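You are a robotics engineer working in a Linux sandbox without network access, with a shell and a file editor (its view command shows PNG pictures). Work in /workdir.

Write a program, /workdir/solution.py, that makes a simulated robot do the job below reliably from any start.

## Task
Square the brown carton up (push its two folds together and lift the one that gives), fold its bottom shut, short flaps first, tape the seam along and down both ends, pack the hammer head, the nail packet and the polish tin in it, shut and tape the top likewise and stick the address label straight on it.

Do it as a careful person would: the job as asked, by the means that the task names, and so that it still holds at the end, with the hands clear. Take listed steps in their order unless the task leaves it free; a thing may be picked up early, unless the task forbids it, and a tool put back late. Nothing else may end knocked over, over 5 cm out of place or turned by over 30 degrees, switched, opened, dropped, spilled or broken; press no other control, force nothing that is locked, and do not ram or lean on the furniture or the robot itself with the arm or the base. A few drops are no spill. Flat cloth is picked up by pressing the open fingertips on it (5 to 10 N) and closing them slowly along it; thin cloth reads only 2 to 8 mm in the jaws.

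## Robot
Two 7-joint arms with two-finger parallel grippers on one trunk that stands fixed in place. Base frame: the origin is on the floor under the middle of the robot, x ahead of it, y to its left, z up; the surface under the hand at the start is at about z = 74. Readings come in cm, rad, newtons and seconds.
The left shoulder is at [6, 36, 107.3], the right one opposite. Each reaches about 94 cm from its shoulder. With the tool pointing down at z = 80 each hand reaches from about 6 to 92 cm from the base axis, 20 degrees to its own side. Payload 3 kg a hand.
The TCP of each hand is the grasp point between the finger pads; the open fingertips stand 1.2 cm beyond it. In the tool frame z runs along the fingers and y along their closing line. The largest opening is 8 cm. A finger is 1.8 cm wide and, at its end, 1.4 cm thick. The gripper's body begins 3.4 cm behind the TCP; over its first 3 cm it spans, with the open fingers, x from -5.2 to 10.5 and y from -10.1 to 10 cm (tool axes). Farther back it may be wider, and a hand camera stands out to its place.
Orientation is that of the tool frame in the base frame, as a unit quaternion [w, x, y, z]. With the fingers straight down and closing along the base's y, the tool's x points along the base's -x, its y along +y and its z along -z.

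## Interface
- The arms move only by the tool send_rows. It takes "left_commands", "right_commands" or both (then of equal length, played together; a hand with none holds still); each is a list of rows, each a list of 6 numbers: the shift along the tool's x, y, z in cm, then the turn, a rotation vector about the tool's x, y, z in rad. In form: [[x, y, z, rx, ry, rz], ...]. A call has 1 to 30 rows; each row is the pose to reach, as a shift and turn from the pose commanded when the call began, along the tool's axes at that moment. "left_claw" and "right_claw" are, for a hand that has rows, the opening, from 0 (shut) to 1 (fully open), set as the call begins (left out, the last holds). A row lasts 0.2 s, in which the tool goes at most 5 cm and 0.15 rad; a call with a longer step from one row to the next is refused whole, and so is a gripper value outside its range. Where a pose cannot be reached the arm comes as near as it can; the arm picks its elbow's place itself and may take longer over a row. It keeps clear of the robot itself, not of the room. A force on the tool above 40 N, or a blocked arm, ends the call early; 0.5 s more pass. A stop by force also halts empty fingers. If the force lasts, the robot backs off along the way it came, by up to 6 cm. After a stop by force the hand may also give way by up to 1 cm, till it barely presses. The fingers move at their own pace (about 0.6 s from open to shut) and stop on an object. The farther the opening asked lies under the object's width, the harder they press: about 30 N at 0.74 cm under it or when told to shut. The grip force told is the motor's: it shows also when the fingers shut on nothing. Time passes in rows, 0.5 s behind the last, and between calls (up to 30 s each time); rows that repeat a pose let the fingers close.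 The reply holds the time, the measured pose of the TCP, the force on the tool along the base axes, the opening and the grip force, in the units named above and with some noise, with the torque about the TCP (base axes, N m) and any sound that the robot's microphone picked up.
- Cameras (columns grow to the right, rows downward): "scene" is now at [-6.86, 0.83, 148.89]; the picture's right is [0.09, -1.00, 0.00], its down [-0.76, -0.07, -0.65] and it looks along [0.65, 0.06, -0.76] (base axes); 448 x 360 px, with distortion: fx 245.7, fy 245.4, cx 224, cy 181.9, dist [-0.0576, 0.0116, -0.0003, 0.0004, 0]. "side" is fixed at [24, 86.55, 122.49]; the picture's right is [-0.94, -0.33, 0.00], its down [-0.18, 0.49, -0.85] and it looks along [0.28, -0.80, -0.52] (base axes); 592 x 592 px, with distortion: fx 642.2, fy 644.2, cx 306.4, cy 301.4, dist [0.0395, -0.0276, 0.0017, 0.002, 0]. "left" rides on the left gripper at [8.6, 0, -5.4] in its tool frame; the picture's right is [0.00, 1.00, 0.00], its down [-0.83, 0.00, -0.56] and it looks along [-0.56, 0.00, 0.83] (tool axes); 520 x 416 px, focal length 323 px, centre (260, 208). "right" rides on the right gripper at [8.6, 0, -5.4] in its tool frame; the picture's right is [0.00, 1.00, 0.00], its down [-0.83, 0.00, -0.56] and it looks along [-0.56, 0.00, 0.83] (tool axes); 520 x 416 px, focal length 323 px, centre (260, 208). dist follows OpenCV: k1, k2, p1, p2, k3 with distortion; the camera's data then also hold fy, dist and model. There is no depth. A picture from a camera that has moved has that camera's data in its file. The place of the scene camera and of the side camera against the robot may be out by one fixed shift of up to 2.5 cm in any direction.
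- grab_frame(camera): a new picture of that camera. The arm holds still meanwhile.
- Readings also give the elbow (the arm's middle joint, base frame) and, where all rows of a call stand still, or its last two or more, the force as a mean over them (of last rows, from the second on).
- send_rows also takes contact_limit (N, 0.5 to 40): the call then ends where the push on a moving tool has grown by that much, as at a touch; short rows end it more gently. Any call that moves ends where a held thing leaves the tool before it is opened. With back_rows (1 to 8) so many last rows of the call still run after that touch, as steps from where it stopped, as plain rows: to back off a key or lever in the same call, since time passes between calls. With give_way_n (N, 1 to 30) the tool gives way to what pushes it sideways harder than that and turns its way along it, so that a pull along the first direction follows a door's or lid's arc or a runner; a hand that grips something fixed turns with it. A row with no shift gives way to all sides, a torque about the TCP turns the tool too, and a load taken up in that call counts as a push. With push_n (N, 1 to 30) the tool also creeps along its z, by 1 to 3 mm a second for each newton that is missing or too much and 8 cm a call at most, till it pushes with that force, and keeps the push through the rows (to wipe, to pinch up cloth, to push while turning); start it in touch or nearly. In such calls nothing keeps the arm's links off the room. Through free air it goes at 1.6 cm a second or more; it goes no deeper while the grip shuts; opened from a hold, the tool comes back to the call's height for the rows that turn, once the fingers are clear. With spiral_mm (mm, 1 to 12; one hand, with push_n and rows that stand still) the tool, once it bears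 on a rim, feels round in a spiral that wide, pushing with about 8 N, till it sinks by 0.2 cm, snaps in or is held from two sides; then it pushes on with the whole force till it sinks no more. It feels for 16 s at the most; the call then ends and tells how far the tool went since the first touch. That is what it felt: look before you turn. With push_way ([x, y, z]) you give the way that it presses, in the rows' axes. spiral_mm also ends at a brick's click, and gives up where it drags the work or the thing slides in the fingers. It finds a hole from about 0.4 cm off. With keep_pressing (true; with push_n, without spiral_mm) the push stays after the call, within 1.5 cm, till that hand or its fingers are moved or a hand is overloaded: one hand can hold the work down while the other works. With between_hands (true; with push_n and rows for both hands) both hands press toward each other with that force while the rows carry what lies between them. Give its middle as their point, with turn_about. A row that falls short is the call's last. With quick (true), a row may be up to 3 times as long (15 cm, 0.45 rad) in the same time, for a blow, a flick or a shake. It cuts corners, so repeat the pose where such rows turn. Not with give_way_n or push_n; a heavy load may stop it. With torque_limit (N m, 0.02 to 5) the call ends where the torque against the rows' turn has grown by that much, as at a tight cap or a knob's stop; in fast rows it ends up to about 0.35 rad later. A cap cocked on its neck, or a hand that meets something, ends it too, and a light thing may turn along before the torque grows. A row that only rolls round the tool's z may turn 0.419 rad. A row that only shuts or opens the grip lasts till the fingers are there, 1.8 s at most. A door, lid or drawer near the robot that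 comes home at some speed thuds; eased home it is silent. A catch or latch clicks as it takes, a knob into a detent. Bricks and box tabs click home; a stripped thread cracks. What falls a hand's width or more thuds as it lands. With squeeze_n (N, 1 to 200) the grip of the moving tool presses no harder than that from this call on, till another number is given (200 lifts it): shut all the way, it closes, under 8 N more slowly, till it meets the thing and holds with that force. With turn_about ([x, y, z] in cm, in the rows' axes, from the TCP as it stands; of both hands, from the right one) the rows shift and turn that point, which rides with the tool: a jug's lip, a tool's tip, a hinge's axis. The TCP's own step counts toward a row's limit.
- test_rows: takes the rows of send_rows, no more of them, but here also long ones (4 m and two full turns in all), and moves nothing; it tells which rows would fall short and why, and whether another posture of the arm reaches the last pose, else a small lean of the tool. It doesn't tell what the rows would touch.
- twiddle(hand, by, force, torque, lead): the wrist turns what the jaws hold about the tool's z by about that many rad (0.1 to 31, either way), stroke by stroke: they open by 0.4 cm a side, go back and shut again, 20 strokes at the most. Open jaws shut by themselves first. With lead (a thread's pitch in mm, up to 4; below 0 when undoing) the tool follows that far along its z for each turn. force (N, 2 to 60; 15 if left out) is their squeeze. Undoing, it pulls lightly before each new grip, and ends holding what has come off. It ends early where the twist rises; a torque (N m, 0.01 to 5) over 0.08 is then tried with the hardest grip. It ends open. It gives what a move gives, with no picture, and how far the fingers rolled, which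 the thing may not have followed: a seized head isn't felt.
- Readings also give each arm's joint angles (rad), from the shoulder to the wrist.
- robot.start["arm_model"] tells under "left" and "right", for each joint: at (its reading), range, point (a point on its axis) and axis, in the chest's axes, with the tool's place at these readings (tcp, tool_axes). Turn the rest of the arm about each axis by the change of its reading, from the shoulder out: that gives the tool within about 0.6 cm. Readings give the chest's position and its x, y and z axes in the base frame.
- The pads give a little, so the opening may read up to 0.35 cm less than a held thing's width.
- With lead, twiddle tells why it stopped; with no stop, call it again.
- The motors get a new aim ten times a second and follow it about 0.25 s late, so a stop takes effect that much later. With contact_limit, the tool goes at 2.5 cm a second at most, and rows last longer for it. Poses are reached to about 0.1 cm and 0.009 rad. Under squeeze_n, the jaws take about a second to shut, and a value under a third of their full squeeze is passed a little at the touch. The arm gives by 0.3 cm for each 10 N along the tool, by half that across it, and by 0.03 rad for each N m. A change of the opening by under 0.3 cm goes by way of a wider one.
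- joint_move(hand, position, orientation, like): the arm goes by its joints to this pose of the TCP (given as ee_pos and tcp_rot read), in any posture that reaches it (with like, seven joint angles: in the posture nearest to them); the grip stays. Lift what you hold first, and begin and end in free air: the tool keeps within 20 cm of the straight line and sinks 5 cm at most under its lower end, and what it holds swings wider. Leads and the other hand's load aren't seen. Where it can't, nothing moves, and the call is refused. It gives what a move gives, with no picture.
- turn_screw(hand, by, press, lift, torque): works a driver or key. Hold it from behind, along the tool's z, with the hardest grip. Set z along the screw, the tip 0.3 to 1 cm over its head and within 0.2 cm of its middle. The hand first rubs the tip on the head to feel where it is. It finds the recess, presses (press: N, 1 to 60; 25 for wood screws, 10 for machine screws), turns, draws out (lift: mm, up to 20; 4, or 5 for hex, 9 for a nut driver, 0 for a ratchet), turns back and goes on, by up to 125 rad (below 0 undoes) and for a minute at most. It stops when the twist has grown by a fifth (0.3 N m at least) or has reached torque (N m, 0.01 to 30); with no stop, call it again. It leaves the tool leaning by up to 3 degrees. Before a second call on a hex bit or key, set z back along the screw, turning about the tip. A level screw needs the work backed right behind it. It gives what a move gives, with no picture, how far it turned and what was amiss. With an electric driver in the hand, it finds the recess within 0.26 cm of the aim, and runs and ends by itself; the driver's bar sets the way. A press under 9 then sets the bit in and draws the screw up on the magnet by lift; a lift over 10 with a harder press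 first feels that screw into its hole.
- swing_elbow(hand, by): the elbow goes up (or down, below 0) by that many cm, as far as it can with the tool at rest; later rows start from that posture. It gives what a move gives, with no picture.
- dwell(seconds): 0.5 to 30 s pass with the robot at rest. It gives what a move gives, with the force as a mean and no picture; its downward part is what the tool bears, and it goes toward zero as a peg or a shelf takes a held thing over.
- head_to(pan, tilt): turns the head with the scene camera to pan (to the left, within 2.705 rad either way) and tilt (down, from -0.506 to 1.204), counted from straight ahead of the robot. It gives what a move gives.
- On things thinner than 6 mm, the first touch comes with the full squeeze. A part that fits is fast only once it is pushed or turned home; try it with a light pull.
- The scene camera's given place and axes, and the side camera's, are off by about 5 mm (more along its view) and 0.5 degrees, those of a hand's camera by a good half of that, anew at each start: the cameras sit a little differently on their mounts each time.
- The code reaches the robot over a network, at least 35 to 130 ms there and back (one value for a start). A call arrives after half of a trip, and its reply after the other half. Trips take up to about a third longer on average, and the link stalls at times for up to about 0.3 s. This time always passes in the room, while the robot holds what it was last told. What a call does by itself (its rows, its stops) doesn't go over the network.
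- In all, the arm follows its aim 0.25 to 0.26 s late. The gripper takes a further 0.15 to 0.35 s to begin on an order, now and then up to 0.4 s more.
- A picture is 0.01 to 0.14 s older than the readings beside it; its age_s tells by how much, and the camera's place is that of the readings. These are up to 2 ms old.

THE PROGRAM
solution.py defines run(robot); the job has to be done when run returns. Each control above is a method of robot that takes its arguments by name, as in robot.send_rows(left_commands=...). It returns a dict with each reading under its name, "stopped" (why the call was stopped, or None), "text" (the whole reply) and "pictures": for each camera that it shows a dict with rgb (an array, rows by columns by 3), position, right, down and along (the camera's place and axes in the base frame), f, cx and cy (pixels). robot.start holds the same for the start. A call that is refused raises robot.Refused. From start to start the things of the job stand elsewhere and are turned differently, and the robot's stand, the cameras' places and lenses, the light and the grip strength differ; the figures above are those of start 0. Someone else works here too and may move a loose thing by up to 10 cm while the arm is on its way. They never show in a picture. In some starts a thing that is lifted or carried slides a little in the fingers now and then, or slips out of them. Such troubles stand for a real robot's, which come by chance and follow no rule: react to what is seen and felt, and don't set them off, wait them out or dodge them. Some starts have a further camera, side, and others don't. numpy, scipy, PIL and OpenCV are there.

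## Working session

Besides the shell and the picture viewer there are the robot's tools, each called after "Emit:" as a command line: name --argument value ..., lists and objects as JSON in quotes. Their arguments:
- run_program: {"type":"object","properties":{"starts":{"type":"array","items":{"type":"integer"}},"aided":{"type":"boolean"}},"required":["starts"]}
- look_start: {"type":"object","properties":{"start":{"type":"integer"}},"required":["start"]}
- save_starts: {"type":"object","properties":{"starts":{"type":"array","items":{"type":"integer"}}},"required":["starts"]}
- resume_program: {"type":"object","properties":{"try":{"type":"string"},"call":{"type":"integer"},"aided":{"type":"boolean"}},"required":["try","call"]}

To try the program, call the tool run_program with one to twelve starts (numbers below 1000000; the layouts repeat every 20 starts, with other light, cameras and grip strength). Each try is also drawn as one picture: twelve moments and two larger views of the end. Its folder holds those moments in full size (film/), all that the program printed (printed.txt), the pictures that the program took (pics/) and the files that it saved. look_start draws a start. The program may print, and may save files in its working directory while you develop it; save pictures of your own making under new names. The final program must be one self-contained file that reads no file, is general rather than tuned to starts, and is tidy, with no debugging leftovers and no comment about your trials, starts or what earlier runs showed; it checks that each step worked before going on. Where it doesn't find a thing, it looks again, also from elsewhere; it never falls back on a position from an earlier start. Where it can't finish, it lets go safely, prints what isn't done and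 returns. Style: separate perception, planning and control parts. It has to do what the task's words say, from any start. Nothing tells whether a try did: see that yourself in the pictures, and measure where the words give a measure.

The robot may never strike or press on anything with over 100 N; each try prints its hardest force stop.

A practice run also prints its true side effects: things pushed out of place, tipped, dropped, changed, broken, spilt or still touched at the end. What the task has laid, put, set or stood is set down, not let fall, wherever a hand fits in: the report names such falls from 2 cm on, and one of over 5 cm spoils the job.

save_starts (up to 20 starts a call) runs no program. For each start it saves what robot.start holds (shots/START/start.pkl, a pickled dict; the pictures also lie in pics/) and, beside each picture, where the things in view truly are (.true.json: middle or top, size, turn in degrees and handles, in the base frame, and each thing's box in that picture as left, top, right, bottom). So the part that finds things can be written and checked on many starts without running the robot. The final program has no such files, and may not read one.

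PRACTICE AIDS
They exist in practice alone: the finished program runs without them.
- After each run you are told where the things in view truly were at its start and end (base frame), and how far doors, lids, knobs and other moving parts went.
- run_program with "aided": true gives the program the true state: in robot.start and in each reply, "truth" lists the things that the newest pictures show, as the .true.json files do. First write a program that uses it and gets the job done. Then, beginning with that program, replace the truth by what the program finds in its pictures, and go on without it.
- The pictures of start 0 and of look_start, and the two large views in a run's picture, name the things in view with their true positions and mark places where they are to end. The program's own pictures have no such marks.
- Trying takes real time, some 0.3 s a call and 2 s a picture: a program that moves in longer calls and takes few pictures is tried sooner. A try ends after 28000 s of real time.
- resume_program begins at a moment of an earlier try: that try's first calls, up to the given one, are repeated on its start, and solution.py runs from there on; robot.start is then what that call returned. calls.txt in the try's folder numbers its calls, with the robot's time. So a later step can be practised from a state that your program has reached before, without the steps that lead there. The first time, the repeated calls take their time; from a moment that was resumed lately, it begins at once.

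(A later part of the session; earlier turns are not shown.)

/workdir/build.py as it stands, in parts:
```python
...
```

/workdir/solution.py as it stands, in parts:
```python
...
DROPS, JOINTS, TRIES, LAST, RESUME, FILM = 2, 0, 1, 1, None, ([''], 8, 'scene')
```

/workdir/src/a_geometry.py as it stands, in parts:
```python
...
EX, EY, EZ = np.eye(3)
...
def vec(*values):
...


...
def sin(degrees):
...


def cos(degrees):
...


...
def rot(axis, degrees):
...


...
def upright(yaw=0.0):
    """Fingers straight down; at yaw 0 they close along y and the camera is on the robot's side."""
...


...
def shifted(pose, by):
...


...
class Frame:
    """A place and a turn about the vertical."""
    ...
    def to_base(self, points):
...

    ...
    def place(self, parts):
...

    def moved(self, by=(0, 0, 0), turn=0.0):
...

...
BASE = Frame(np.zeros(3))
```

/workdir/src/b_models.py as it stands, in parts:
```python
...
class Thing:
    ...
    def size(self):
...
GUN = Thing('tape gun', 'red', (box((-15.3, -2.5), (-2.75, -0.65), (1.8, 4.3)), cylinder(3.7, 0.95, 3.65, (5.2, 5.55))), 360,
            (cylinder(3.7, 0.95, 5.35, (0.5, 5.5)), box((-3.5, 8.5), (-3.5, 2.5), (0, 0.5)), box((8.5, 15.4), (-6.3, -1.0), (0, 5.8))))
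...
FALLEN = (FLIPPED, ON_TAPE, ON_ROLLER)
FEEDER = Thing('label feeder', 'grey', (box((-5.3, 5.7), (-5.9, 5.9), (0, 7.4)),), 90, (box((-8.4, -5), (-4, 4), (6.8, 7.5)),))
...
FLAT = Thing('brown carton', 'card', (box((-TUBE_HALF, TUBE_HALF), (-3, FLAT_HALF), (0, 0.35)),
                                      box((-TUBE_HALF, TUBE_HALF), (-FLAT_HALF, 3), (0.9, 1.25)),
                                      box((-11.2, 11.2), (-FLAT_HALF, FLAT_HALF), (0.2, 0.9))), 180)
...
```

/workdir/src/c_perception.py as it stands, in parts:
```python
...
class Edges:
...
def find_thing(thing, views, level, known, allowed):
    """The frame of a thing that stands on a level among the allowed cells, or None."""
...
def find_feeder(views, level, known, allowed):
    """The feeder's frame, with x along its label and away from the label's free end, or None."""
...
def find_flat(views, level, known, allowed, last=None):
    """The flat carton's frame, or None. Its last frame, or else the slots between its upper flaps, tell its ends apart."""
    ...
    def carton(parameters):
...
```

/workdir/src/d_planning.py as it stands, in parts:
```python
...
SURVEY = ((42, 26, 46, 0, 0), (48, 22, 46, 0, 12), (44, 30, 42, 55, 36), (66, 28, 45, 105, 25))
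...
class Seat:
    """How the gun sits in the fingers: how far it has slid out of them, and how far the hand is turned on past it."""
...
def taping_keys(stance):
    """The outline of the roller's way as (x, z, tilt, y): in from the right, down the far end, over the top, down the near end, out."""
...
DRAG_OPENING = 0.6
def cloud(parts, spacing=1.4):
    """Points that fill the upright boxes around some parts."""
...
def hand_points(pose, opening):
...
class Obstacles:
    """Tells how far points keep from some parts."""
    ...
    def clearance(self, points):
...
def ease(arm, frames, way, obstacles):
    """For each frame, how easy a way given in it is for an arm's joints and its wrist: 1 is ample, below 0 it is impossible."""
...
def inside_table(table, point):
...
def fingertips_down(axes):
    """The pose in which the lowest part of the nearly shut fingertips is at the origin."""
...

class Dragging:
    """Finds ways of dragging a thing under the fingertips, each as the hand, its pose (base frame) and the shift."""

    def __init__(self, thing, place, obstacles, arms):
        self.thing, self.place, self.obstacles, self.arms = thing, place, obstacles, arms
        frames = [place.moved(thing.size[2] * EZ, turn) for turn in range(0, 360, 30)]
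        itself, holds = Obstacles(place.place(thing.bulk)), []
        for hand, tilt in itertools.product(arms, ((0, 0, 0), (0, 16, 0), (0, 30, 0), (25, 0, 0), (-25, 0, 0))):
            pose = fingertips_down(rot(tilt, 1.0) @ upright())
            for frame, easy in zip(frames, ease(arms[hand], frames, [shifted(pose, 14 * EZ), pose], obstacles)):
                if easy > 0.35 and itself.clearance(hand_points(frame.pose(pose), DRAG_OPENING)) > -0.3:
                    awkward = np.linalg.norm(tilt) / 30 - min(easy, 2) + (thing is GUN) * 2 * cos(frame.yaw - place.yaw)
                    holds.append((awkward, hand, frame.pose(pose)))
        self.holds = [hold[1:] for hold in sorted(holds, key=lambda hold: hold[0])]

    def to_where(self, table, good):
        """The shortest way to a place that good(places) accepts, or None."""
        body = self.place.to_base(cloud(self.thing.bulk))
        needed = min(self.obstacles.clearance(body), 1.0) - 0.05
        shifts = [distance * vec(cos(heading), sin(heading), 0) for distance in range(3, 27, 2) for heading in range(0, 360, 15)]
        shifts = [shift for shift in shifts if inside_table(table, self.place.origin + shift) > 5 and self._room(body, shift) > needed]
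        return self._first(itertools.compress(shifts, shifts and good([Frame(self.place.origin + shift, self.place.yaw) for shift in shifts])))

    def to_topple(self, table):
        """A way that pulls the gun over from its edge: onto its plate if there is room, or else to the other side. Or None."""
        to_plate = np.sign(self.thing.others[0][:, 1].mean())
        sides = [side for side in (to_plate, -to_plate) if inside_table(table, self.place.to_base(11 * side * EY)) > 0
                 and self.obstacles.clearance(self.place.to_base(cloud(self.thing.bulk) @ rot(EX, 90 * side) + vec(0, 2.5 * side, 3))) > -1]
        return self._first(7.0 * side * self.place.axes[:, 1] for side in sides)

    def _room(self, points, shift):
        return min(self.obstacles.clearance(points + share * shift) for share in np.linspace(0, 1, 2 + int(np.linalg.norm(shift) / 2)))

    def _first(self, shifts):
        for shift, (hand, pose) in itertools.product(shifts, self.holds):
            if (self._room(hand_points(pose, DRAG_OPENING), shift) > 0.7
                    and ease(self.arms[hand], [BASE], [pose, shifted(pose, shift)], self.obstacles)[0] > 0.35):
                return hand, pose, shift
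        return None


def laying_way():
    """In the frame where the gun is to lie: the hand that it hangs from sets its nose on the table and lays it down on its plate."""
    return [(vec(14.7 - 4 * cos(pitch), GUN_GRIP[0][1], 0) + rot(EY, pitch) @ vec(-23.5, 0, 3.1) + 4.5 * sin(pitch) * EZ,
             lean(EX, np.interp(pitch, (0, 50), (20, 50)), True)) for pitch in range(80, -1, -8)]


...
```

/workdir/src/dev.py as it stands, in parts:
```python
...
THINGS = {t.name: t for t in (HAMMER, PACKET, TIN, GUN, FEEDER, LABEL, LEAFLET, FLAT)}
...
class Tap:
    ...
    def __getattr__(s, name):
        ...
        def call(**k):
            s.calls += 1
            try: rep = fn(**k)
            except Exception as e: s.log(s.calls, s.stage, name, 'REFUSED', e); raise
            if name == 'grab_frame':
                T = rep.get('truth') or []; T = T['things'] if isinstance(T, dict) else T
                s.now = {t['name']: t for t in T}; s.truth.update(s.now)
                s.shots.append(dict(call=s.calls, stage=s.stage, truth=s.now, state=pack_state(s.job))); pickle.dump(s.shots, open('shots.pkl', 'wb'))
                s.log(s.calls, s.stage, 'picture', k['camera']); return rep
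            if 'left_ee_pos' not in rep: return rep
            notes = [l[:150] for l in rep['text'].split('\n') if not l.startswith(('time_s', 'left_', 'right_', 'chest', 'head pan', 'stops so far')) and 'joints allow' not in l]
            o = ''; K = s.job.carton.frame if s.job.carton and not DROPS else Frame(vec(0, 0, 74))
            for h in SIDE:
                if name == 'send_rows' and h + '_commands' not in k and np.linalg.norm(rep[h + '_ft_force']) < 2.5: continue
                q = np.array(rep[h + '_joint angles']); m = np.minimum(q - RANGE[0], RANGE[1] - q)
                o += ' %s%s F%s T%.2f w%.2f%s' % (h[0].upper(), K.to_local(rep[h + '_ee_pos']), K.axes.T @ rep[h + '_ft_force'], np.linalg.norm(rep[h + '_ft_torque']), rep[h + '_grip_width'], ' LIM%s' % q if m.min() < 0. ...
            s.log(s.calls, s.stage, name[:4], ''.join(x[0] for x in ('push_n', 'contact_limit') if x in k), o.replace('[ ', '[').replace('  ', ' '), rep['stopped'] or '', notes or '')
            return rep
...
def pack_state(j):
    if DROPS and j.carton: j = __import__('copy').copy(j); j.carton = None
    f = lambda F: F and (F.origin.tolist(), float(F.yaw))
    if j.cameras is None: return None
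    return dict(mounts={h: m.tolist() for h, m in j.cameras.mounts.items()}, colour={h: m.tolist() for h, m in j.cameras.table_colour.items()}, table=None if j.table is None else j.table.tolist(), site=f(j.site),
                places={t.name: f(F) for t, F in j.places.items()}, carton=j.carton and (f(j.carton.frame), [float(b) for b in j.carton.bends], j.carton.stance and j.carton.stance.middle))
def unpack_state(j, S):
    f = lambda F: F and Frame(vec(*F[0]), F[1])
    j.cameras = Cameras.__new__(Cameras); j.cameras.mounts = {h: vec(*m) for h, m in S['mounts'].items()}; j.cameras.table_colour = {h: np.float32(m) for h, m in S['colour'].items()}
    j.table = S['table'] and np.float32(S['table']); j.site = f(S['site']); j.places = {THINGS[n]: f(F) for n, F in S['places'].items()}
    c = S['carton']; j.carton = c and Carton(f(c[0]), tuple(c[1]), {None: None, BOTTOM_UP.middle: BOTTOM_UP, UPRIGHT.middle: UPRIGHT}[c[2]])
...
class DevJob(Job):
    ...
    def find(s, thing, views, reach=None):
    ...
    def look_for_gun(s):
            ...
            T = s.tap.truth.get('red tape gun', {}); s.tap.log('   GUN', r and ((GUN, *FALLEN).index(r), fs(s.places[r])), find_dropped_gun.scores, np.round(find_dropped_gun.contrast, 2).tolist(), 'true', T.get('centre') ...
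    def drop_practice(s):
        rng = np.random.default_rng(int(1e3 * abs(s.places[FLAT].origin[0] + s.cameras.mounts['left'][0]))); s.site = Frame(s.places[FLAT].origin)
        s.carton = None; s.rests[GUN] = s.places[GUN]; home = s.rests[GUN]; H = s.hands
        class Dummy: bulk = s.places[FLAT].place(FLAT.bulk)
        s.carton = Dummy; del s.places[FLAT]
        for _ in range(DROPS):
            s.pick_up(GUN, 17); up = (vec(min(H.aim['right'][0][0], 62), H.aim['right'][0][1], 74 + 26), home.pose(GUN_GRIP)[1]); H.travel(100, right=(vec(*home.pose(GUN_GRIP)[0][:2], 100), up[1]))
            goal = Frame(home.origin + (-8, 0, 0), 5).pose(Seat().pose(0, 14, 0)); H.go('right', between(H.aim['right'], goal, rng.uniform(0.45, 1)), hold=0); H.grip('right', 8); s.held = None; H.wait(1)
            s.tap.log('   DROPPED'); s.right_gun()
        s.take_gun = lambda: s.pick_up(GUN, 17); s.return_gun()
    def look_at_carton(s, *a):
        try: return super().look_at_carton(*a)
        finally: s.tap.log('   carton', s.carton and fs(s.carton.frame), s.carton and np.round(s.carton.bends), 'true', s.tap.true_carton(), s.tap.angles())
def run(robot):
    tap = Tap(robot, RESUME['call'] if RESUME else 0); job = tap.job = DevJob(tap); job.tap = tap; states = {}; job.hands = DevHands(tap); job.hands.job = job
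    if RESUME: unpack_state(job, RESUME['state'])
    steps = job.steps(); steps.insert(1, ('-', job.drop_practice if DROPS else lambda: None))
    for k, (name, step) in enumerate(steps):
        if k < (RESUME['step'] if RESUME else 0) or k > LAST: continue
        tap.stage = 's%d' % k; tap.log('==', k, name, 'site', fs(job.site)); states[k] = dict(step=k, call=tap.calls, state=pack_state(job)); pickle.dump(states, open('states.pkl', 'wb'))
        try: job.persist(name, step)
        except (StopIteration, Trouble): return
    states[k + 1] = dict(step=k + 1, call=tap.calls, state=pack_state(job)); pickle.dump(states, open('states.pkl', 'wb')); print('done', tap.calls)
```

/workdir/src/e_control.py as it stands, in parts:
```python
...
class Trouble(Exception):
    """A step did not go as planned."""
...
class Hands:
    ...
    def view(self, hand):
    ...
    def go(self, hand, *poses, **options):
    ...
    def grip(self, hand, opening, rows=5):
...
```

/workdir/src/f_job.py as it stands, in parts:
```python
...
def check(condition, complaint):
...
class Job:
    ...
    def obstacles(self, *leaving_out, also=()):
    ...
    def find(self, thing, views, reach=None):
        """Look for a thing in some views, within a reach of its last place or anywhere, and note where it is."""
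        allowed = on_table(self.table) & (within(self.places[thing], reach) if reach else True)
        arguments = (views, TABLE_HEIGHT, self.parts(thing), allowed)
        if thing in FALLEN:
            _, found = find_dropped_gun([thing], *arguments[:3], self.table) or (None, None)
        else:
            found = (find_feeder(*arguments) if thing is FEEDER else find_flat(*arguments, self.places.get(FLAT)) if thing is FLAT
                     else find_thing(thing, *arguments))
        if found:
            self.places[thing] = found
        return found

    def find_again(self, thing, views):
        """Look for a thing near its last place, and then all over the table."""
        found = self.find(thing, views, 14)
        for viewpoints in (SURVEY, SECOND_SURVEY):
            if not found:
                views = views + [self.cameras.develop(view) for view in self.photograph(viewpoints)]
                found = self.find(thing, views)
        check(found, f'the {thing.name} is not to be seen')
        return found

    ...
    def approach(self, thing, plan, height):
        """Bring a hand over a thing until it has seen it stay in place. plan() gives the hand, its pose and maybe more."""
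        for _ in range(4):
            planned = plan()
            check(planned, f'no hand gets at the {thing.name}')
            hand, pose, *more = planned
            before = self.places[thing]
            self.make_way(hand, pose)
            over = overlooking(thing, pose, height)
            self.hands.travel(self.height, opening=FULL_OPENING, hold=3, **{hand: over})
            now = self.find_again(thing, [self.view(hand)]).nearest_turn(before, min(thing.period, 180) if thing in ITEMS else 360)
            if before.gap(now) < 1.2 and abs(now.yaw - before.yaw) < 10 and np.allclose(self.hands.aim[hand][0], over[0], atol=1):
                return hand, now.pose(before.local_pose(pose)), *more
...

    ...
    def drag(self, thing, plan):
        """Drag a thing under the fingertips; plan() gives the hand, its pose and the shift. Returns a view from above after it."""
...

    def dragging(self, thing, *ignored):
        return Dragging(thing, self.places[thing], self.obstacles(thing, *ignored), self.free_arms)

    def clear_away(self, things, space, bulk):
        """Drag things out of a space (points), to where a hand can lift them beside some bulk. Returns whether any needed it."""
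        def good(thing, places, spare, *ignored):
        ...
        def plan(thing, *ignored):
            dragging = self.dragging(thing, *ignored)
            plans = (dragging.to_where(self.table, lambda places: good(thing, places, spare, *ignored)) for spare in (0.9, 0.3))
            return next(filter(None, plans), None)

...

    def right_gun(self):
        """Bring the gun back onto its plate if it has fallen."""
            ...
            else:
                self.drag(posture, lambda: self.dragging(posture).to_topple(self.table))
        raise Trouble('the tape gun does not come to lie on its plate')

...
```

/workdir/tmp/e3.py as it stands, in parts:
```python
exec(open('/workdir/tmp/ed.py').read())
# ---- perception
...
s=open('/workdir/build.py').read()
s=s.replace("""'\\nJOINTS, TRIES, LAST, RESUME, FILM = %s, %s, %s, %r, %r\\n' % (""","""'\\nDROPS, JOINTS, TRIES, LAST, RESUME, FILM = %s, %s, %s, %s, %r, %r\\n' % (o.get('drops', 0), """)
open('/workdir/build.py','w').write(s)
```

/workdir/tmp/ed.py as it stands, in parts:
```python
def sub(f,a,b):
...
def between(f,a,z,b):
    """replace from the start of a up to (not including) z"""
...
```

```bash
cd /workdir; cat tmp/ed.py; cat > tmp/e4.py <<'E'
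exec(open('/workdir/tmp/ed.py').read())
between('d', 'class Dragging:', 'def laying_way():', '''class Dragging:
    """Finds ways of moving a thing with the fingertips at a point of its frame, each as the hand, its pose (base frame) and the shift."""

    def __init__(self, thing, place, obstacles, arms, point):
        self.thing, self.place, self.obstacles, self.arms = thing, place, obstacles, arms
        frames = [place.moved(point, turn) for turn in range(0, 360, 30)]
        itself, holds = Obstacles(place.place(thing.bulk)), []
        for hand, tilt in itertools.product(arms, ((0, 0, 0), (0, 16, 0), (0, 30, 0), (25, 0, 0), (-25, 0, 0))):
            pose = fingertips_down(rot(tilt, 1.0) @ upright())
            for frame, easy in zip(frames, ease(arms[hand], frames, [shifted(pose, 14 * EZ), pose], obstacles)):
                if easy > 0.35 and itself.clearance(hand_points(frame.pose(pose), DRAG_OPENING)) > -0.3:
                    awkward = np.linalg.norm(tilt) / 30 - min(easy, 2) + (thing is GUN) * 2 * cos(frame.yaw - place.yaw)
                    holds.append((awkward, hand, frame.pose(pose)))
        self.holds = [hold[1:] for hold in sorted(holds, key=lambda hold: hold[0])]

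    def to_where(self, table, good):
        """The shortest way to a place that good(places) accepts, or None."""
        body = self.place.to_base(cloud(self.thing.bulk))
        needed = min(self.obstacles.clearance(body), 1.0) - 0.05
        shifts = [distance * vec(cos(heading), sin(heading), 0) for distance in range(3, 27, 2) for heading in range(0, 360, 15)]
        shifts = [shift for shift in shifts if inside_table(table, self.place.origin + shift) > 5 and self._room(body, shift) > needed]
        return self.by(itertools.compress(shifts, shifts and good([Frame(self.place.origin + shift, self.place.yaw) for shift in shifts])))

    def by(self, shifts):
        """The way for the first of some shifts that a hand can make, or None."""
        for shift, (hand, pose) in itertools.product(shifts, self.holds):
            if (self._room(hand_points(pose, DRAG_OPENING), shift) > 0.7
                    and ease(self.arms[hand], [BASE], [pose, shifted(pose, shift)], self.obstacles)[0] > 0.35):
                return hand, pose, shift
        return None

    def _room(self, points, shift):
        return min(self.obstacles.clearance(points + share * shift) for share in np.linspace(0, 1, 2 + int(np.linalg.norm(shift) / 2)))


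def plan_toppling(posture, place, obstacles, table, arms):
    """A rising push against the tape that tips the gun off its edge: onto its plate if there is room, or else to the other side. Or None."""
    def push(side):
        lying = place.to_base(cloud(posture.bulk) @ rot(EX, 90 * side) + vec(0, 2.5 * side, 3))
        if inside_table(table, place.to_base(11 * side * EY)) < 0 or obstacles.clearance(lying) < -1:
            return None
        return Dragging(posture, place, obstacles, arms, vec(0, -5.5 * side, posture.size[2] - 3)).by([place.axes @ (0, 8.5 * side, 3.6)])

    to_plate = np.sign(posture.others[0][:, 1].mean())
    return push(to_plate) or push(-to_plate)


''')
between('f', "        if thing in FALLEN:\n            _, found", "        if found:\n            self.places[thing] = found", '''        found = (find_feeder(*arguments) if thing is FEEDER else find_flat(*arguments, self.places.get(FLAT)) if thing is FLAT
                 else find_thing(thing, *arguments))
''')
sub('f', '''        found = self.find(thing, views, 14)
        for viewpoints in (SURVEY''', '''        if thing in FALLEN:
            check(self.look_for_gun() is thing, 'the tape gun has fallen over again')
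            return self.places[thing]
        found = self.find(thing, views, 14)
        for viewpoints in (SURVEY''')
sub('f', '''            now = self.find_again(thing, [self.view(hand)]).nearest_turn''', '''            if thing in FALLEN:     # it has just been seen from all round, and one view says little about it
                return planned
            now = self.find_again(thing, [self.view(hand)]).nearest_turn''')
sub('f', '''    def dragging(self, thing, *ignored):
        return Dragging(thing, self.places[thing], self.obstacles(thing, *ignored), self.free_arms)

''', '')
sub('f', "dragging = self.dragging(thing, *ignored)", "dragging = Dragging(thing, self.places[thing], self.obstacles(thing, *ignored), self.free_arms, thing.size[2] * EZ)")
sub('f', '''                self.drag(posture, lambda: self.dragging(posture).to_topple(self.table))
''', '''                self.topple_gun(posture)
''')
sub('f', '''    def right_gun(self):''', '''    def topple_gun(self, posture):
        hand, pose, shift = self.approach(posture, lambda: plan_toppling(posture, self.places[posture], self.obstacles(GUN), self.table, self.arms), 12)
        self.hands.go(hand, shifted(pose, 6 * EZ), opening=DRAG_OPENING, hold=3)
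        self.hands.go(hand, pose, shifted(pose, shift), step=0.8, hold=4)

    def right_gun(self):''')
between('dev', '    def drop_practice(s):', '    def look_at_carton', '''    drops = 0
    def tape_far_end(s):
        if s.drops < DROPS:
            s.drops += 1; H = s.hands; rng = np.random.default_rng(int(1e4 * abs(H.pose('left')[0][0])))
            goal = s.carton.frame.pose(Seat().pose(*taping_keys(s.carton.stance)[0])); H.go('right', between(H.aim['right'], goal, rng.uniform(0.3, 0.9)), hold=0); H.grip('right', 8); H.grip('right', 0); s.troubles -= 1
            raise Trouble('DROPPED')
        return super().tape_far_end()
''')
sub('dev', "job.drop_practice if DROPS else lambda: None", "lambda: None")
sub('dev', "    if DROPS and j.carton: j = __import__('copy').copy(j); j.carton = None\n", "")
sub('dev', " and not DROPS else", " else")
sub('dev', "places={t.name: f(F) for t, F in j.places.items()}", "places={t.name: f(F) for t, F in j.places.items() if t not in FALLEN}, rests={t.name: f(F) for t, F in j.rests.items()}")
sub('dev', "for n, F in S['places'].items()}", "for n, F in S['places'].items()}; j.rests = {THINGS[n]: f(F) for n, F in S.get('rests', {}).items()}")
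E
python tmp/e4.py; python build.py dev drops=2 last=6 tries=3; python -c "import solution"; python - <<'E'
import sys; sys.path.insert(0,'/workdir/tmp')
from lib import *
for p,(pos,ax) in zip(range(80,-1,-8),laying_way()): print(p,pos,np.round(np.hypot(pos[0]-14.5,pos[2]),1))
E
```

```text
def sub(f,a,b):
    f='/workdir/src/'+{'a':'a_geometry','b':'b_models','c':'c_perception','d':'d_planning','e':'e_control','f':'f_job'}.get(f,f)+'.py'
    s=open(f).read(); assert s.count(a)==1,(f,a[:60],s.count(a)); open(f,'w').write(s.replace(a,b))
def between(f,a,z,b):
    """replace from the start of a up to (not including) z"""
    g='/workdir/src/'+{'a':'a_geometry','b':'b_models','c':'c_perception','d':'d_planning','e':'e_control','f':'f_job'}.get(f,f)+'.py'
    s=open(g).read(); assert s.count(a)==1,(f,a[:60],s.count(a)); i=s.index(a); k=s.index(z,i+len(a)) if z else len(s); open(g,'w').write(s[:i]+b+s[k:])
80 [12.98 -1.7  28.11] 28.2
72 [ 9.15 -1.7  27.59] 28.1
64 [ 5.43 -1.7  26.53] 28.0
56 [ 1.89 -1.7  24.95] 28.0
48 [-1.4  -1.7  22.88] 27.9
40 [-4.37 -1.7  20.37] 27.8
32 [-6.98 -1.7  17.47] 27.7
24 [-9.16 -1.7  14.22] 27.6
16 [-10.88  -1.7   10.7 ] 27.5
8 [-12.1   -1.7    6.97] 27.5
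0 [-12.8  -1.7   3.1] 27.5
```

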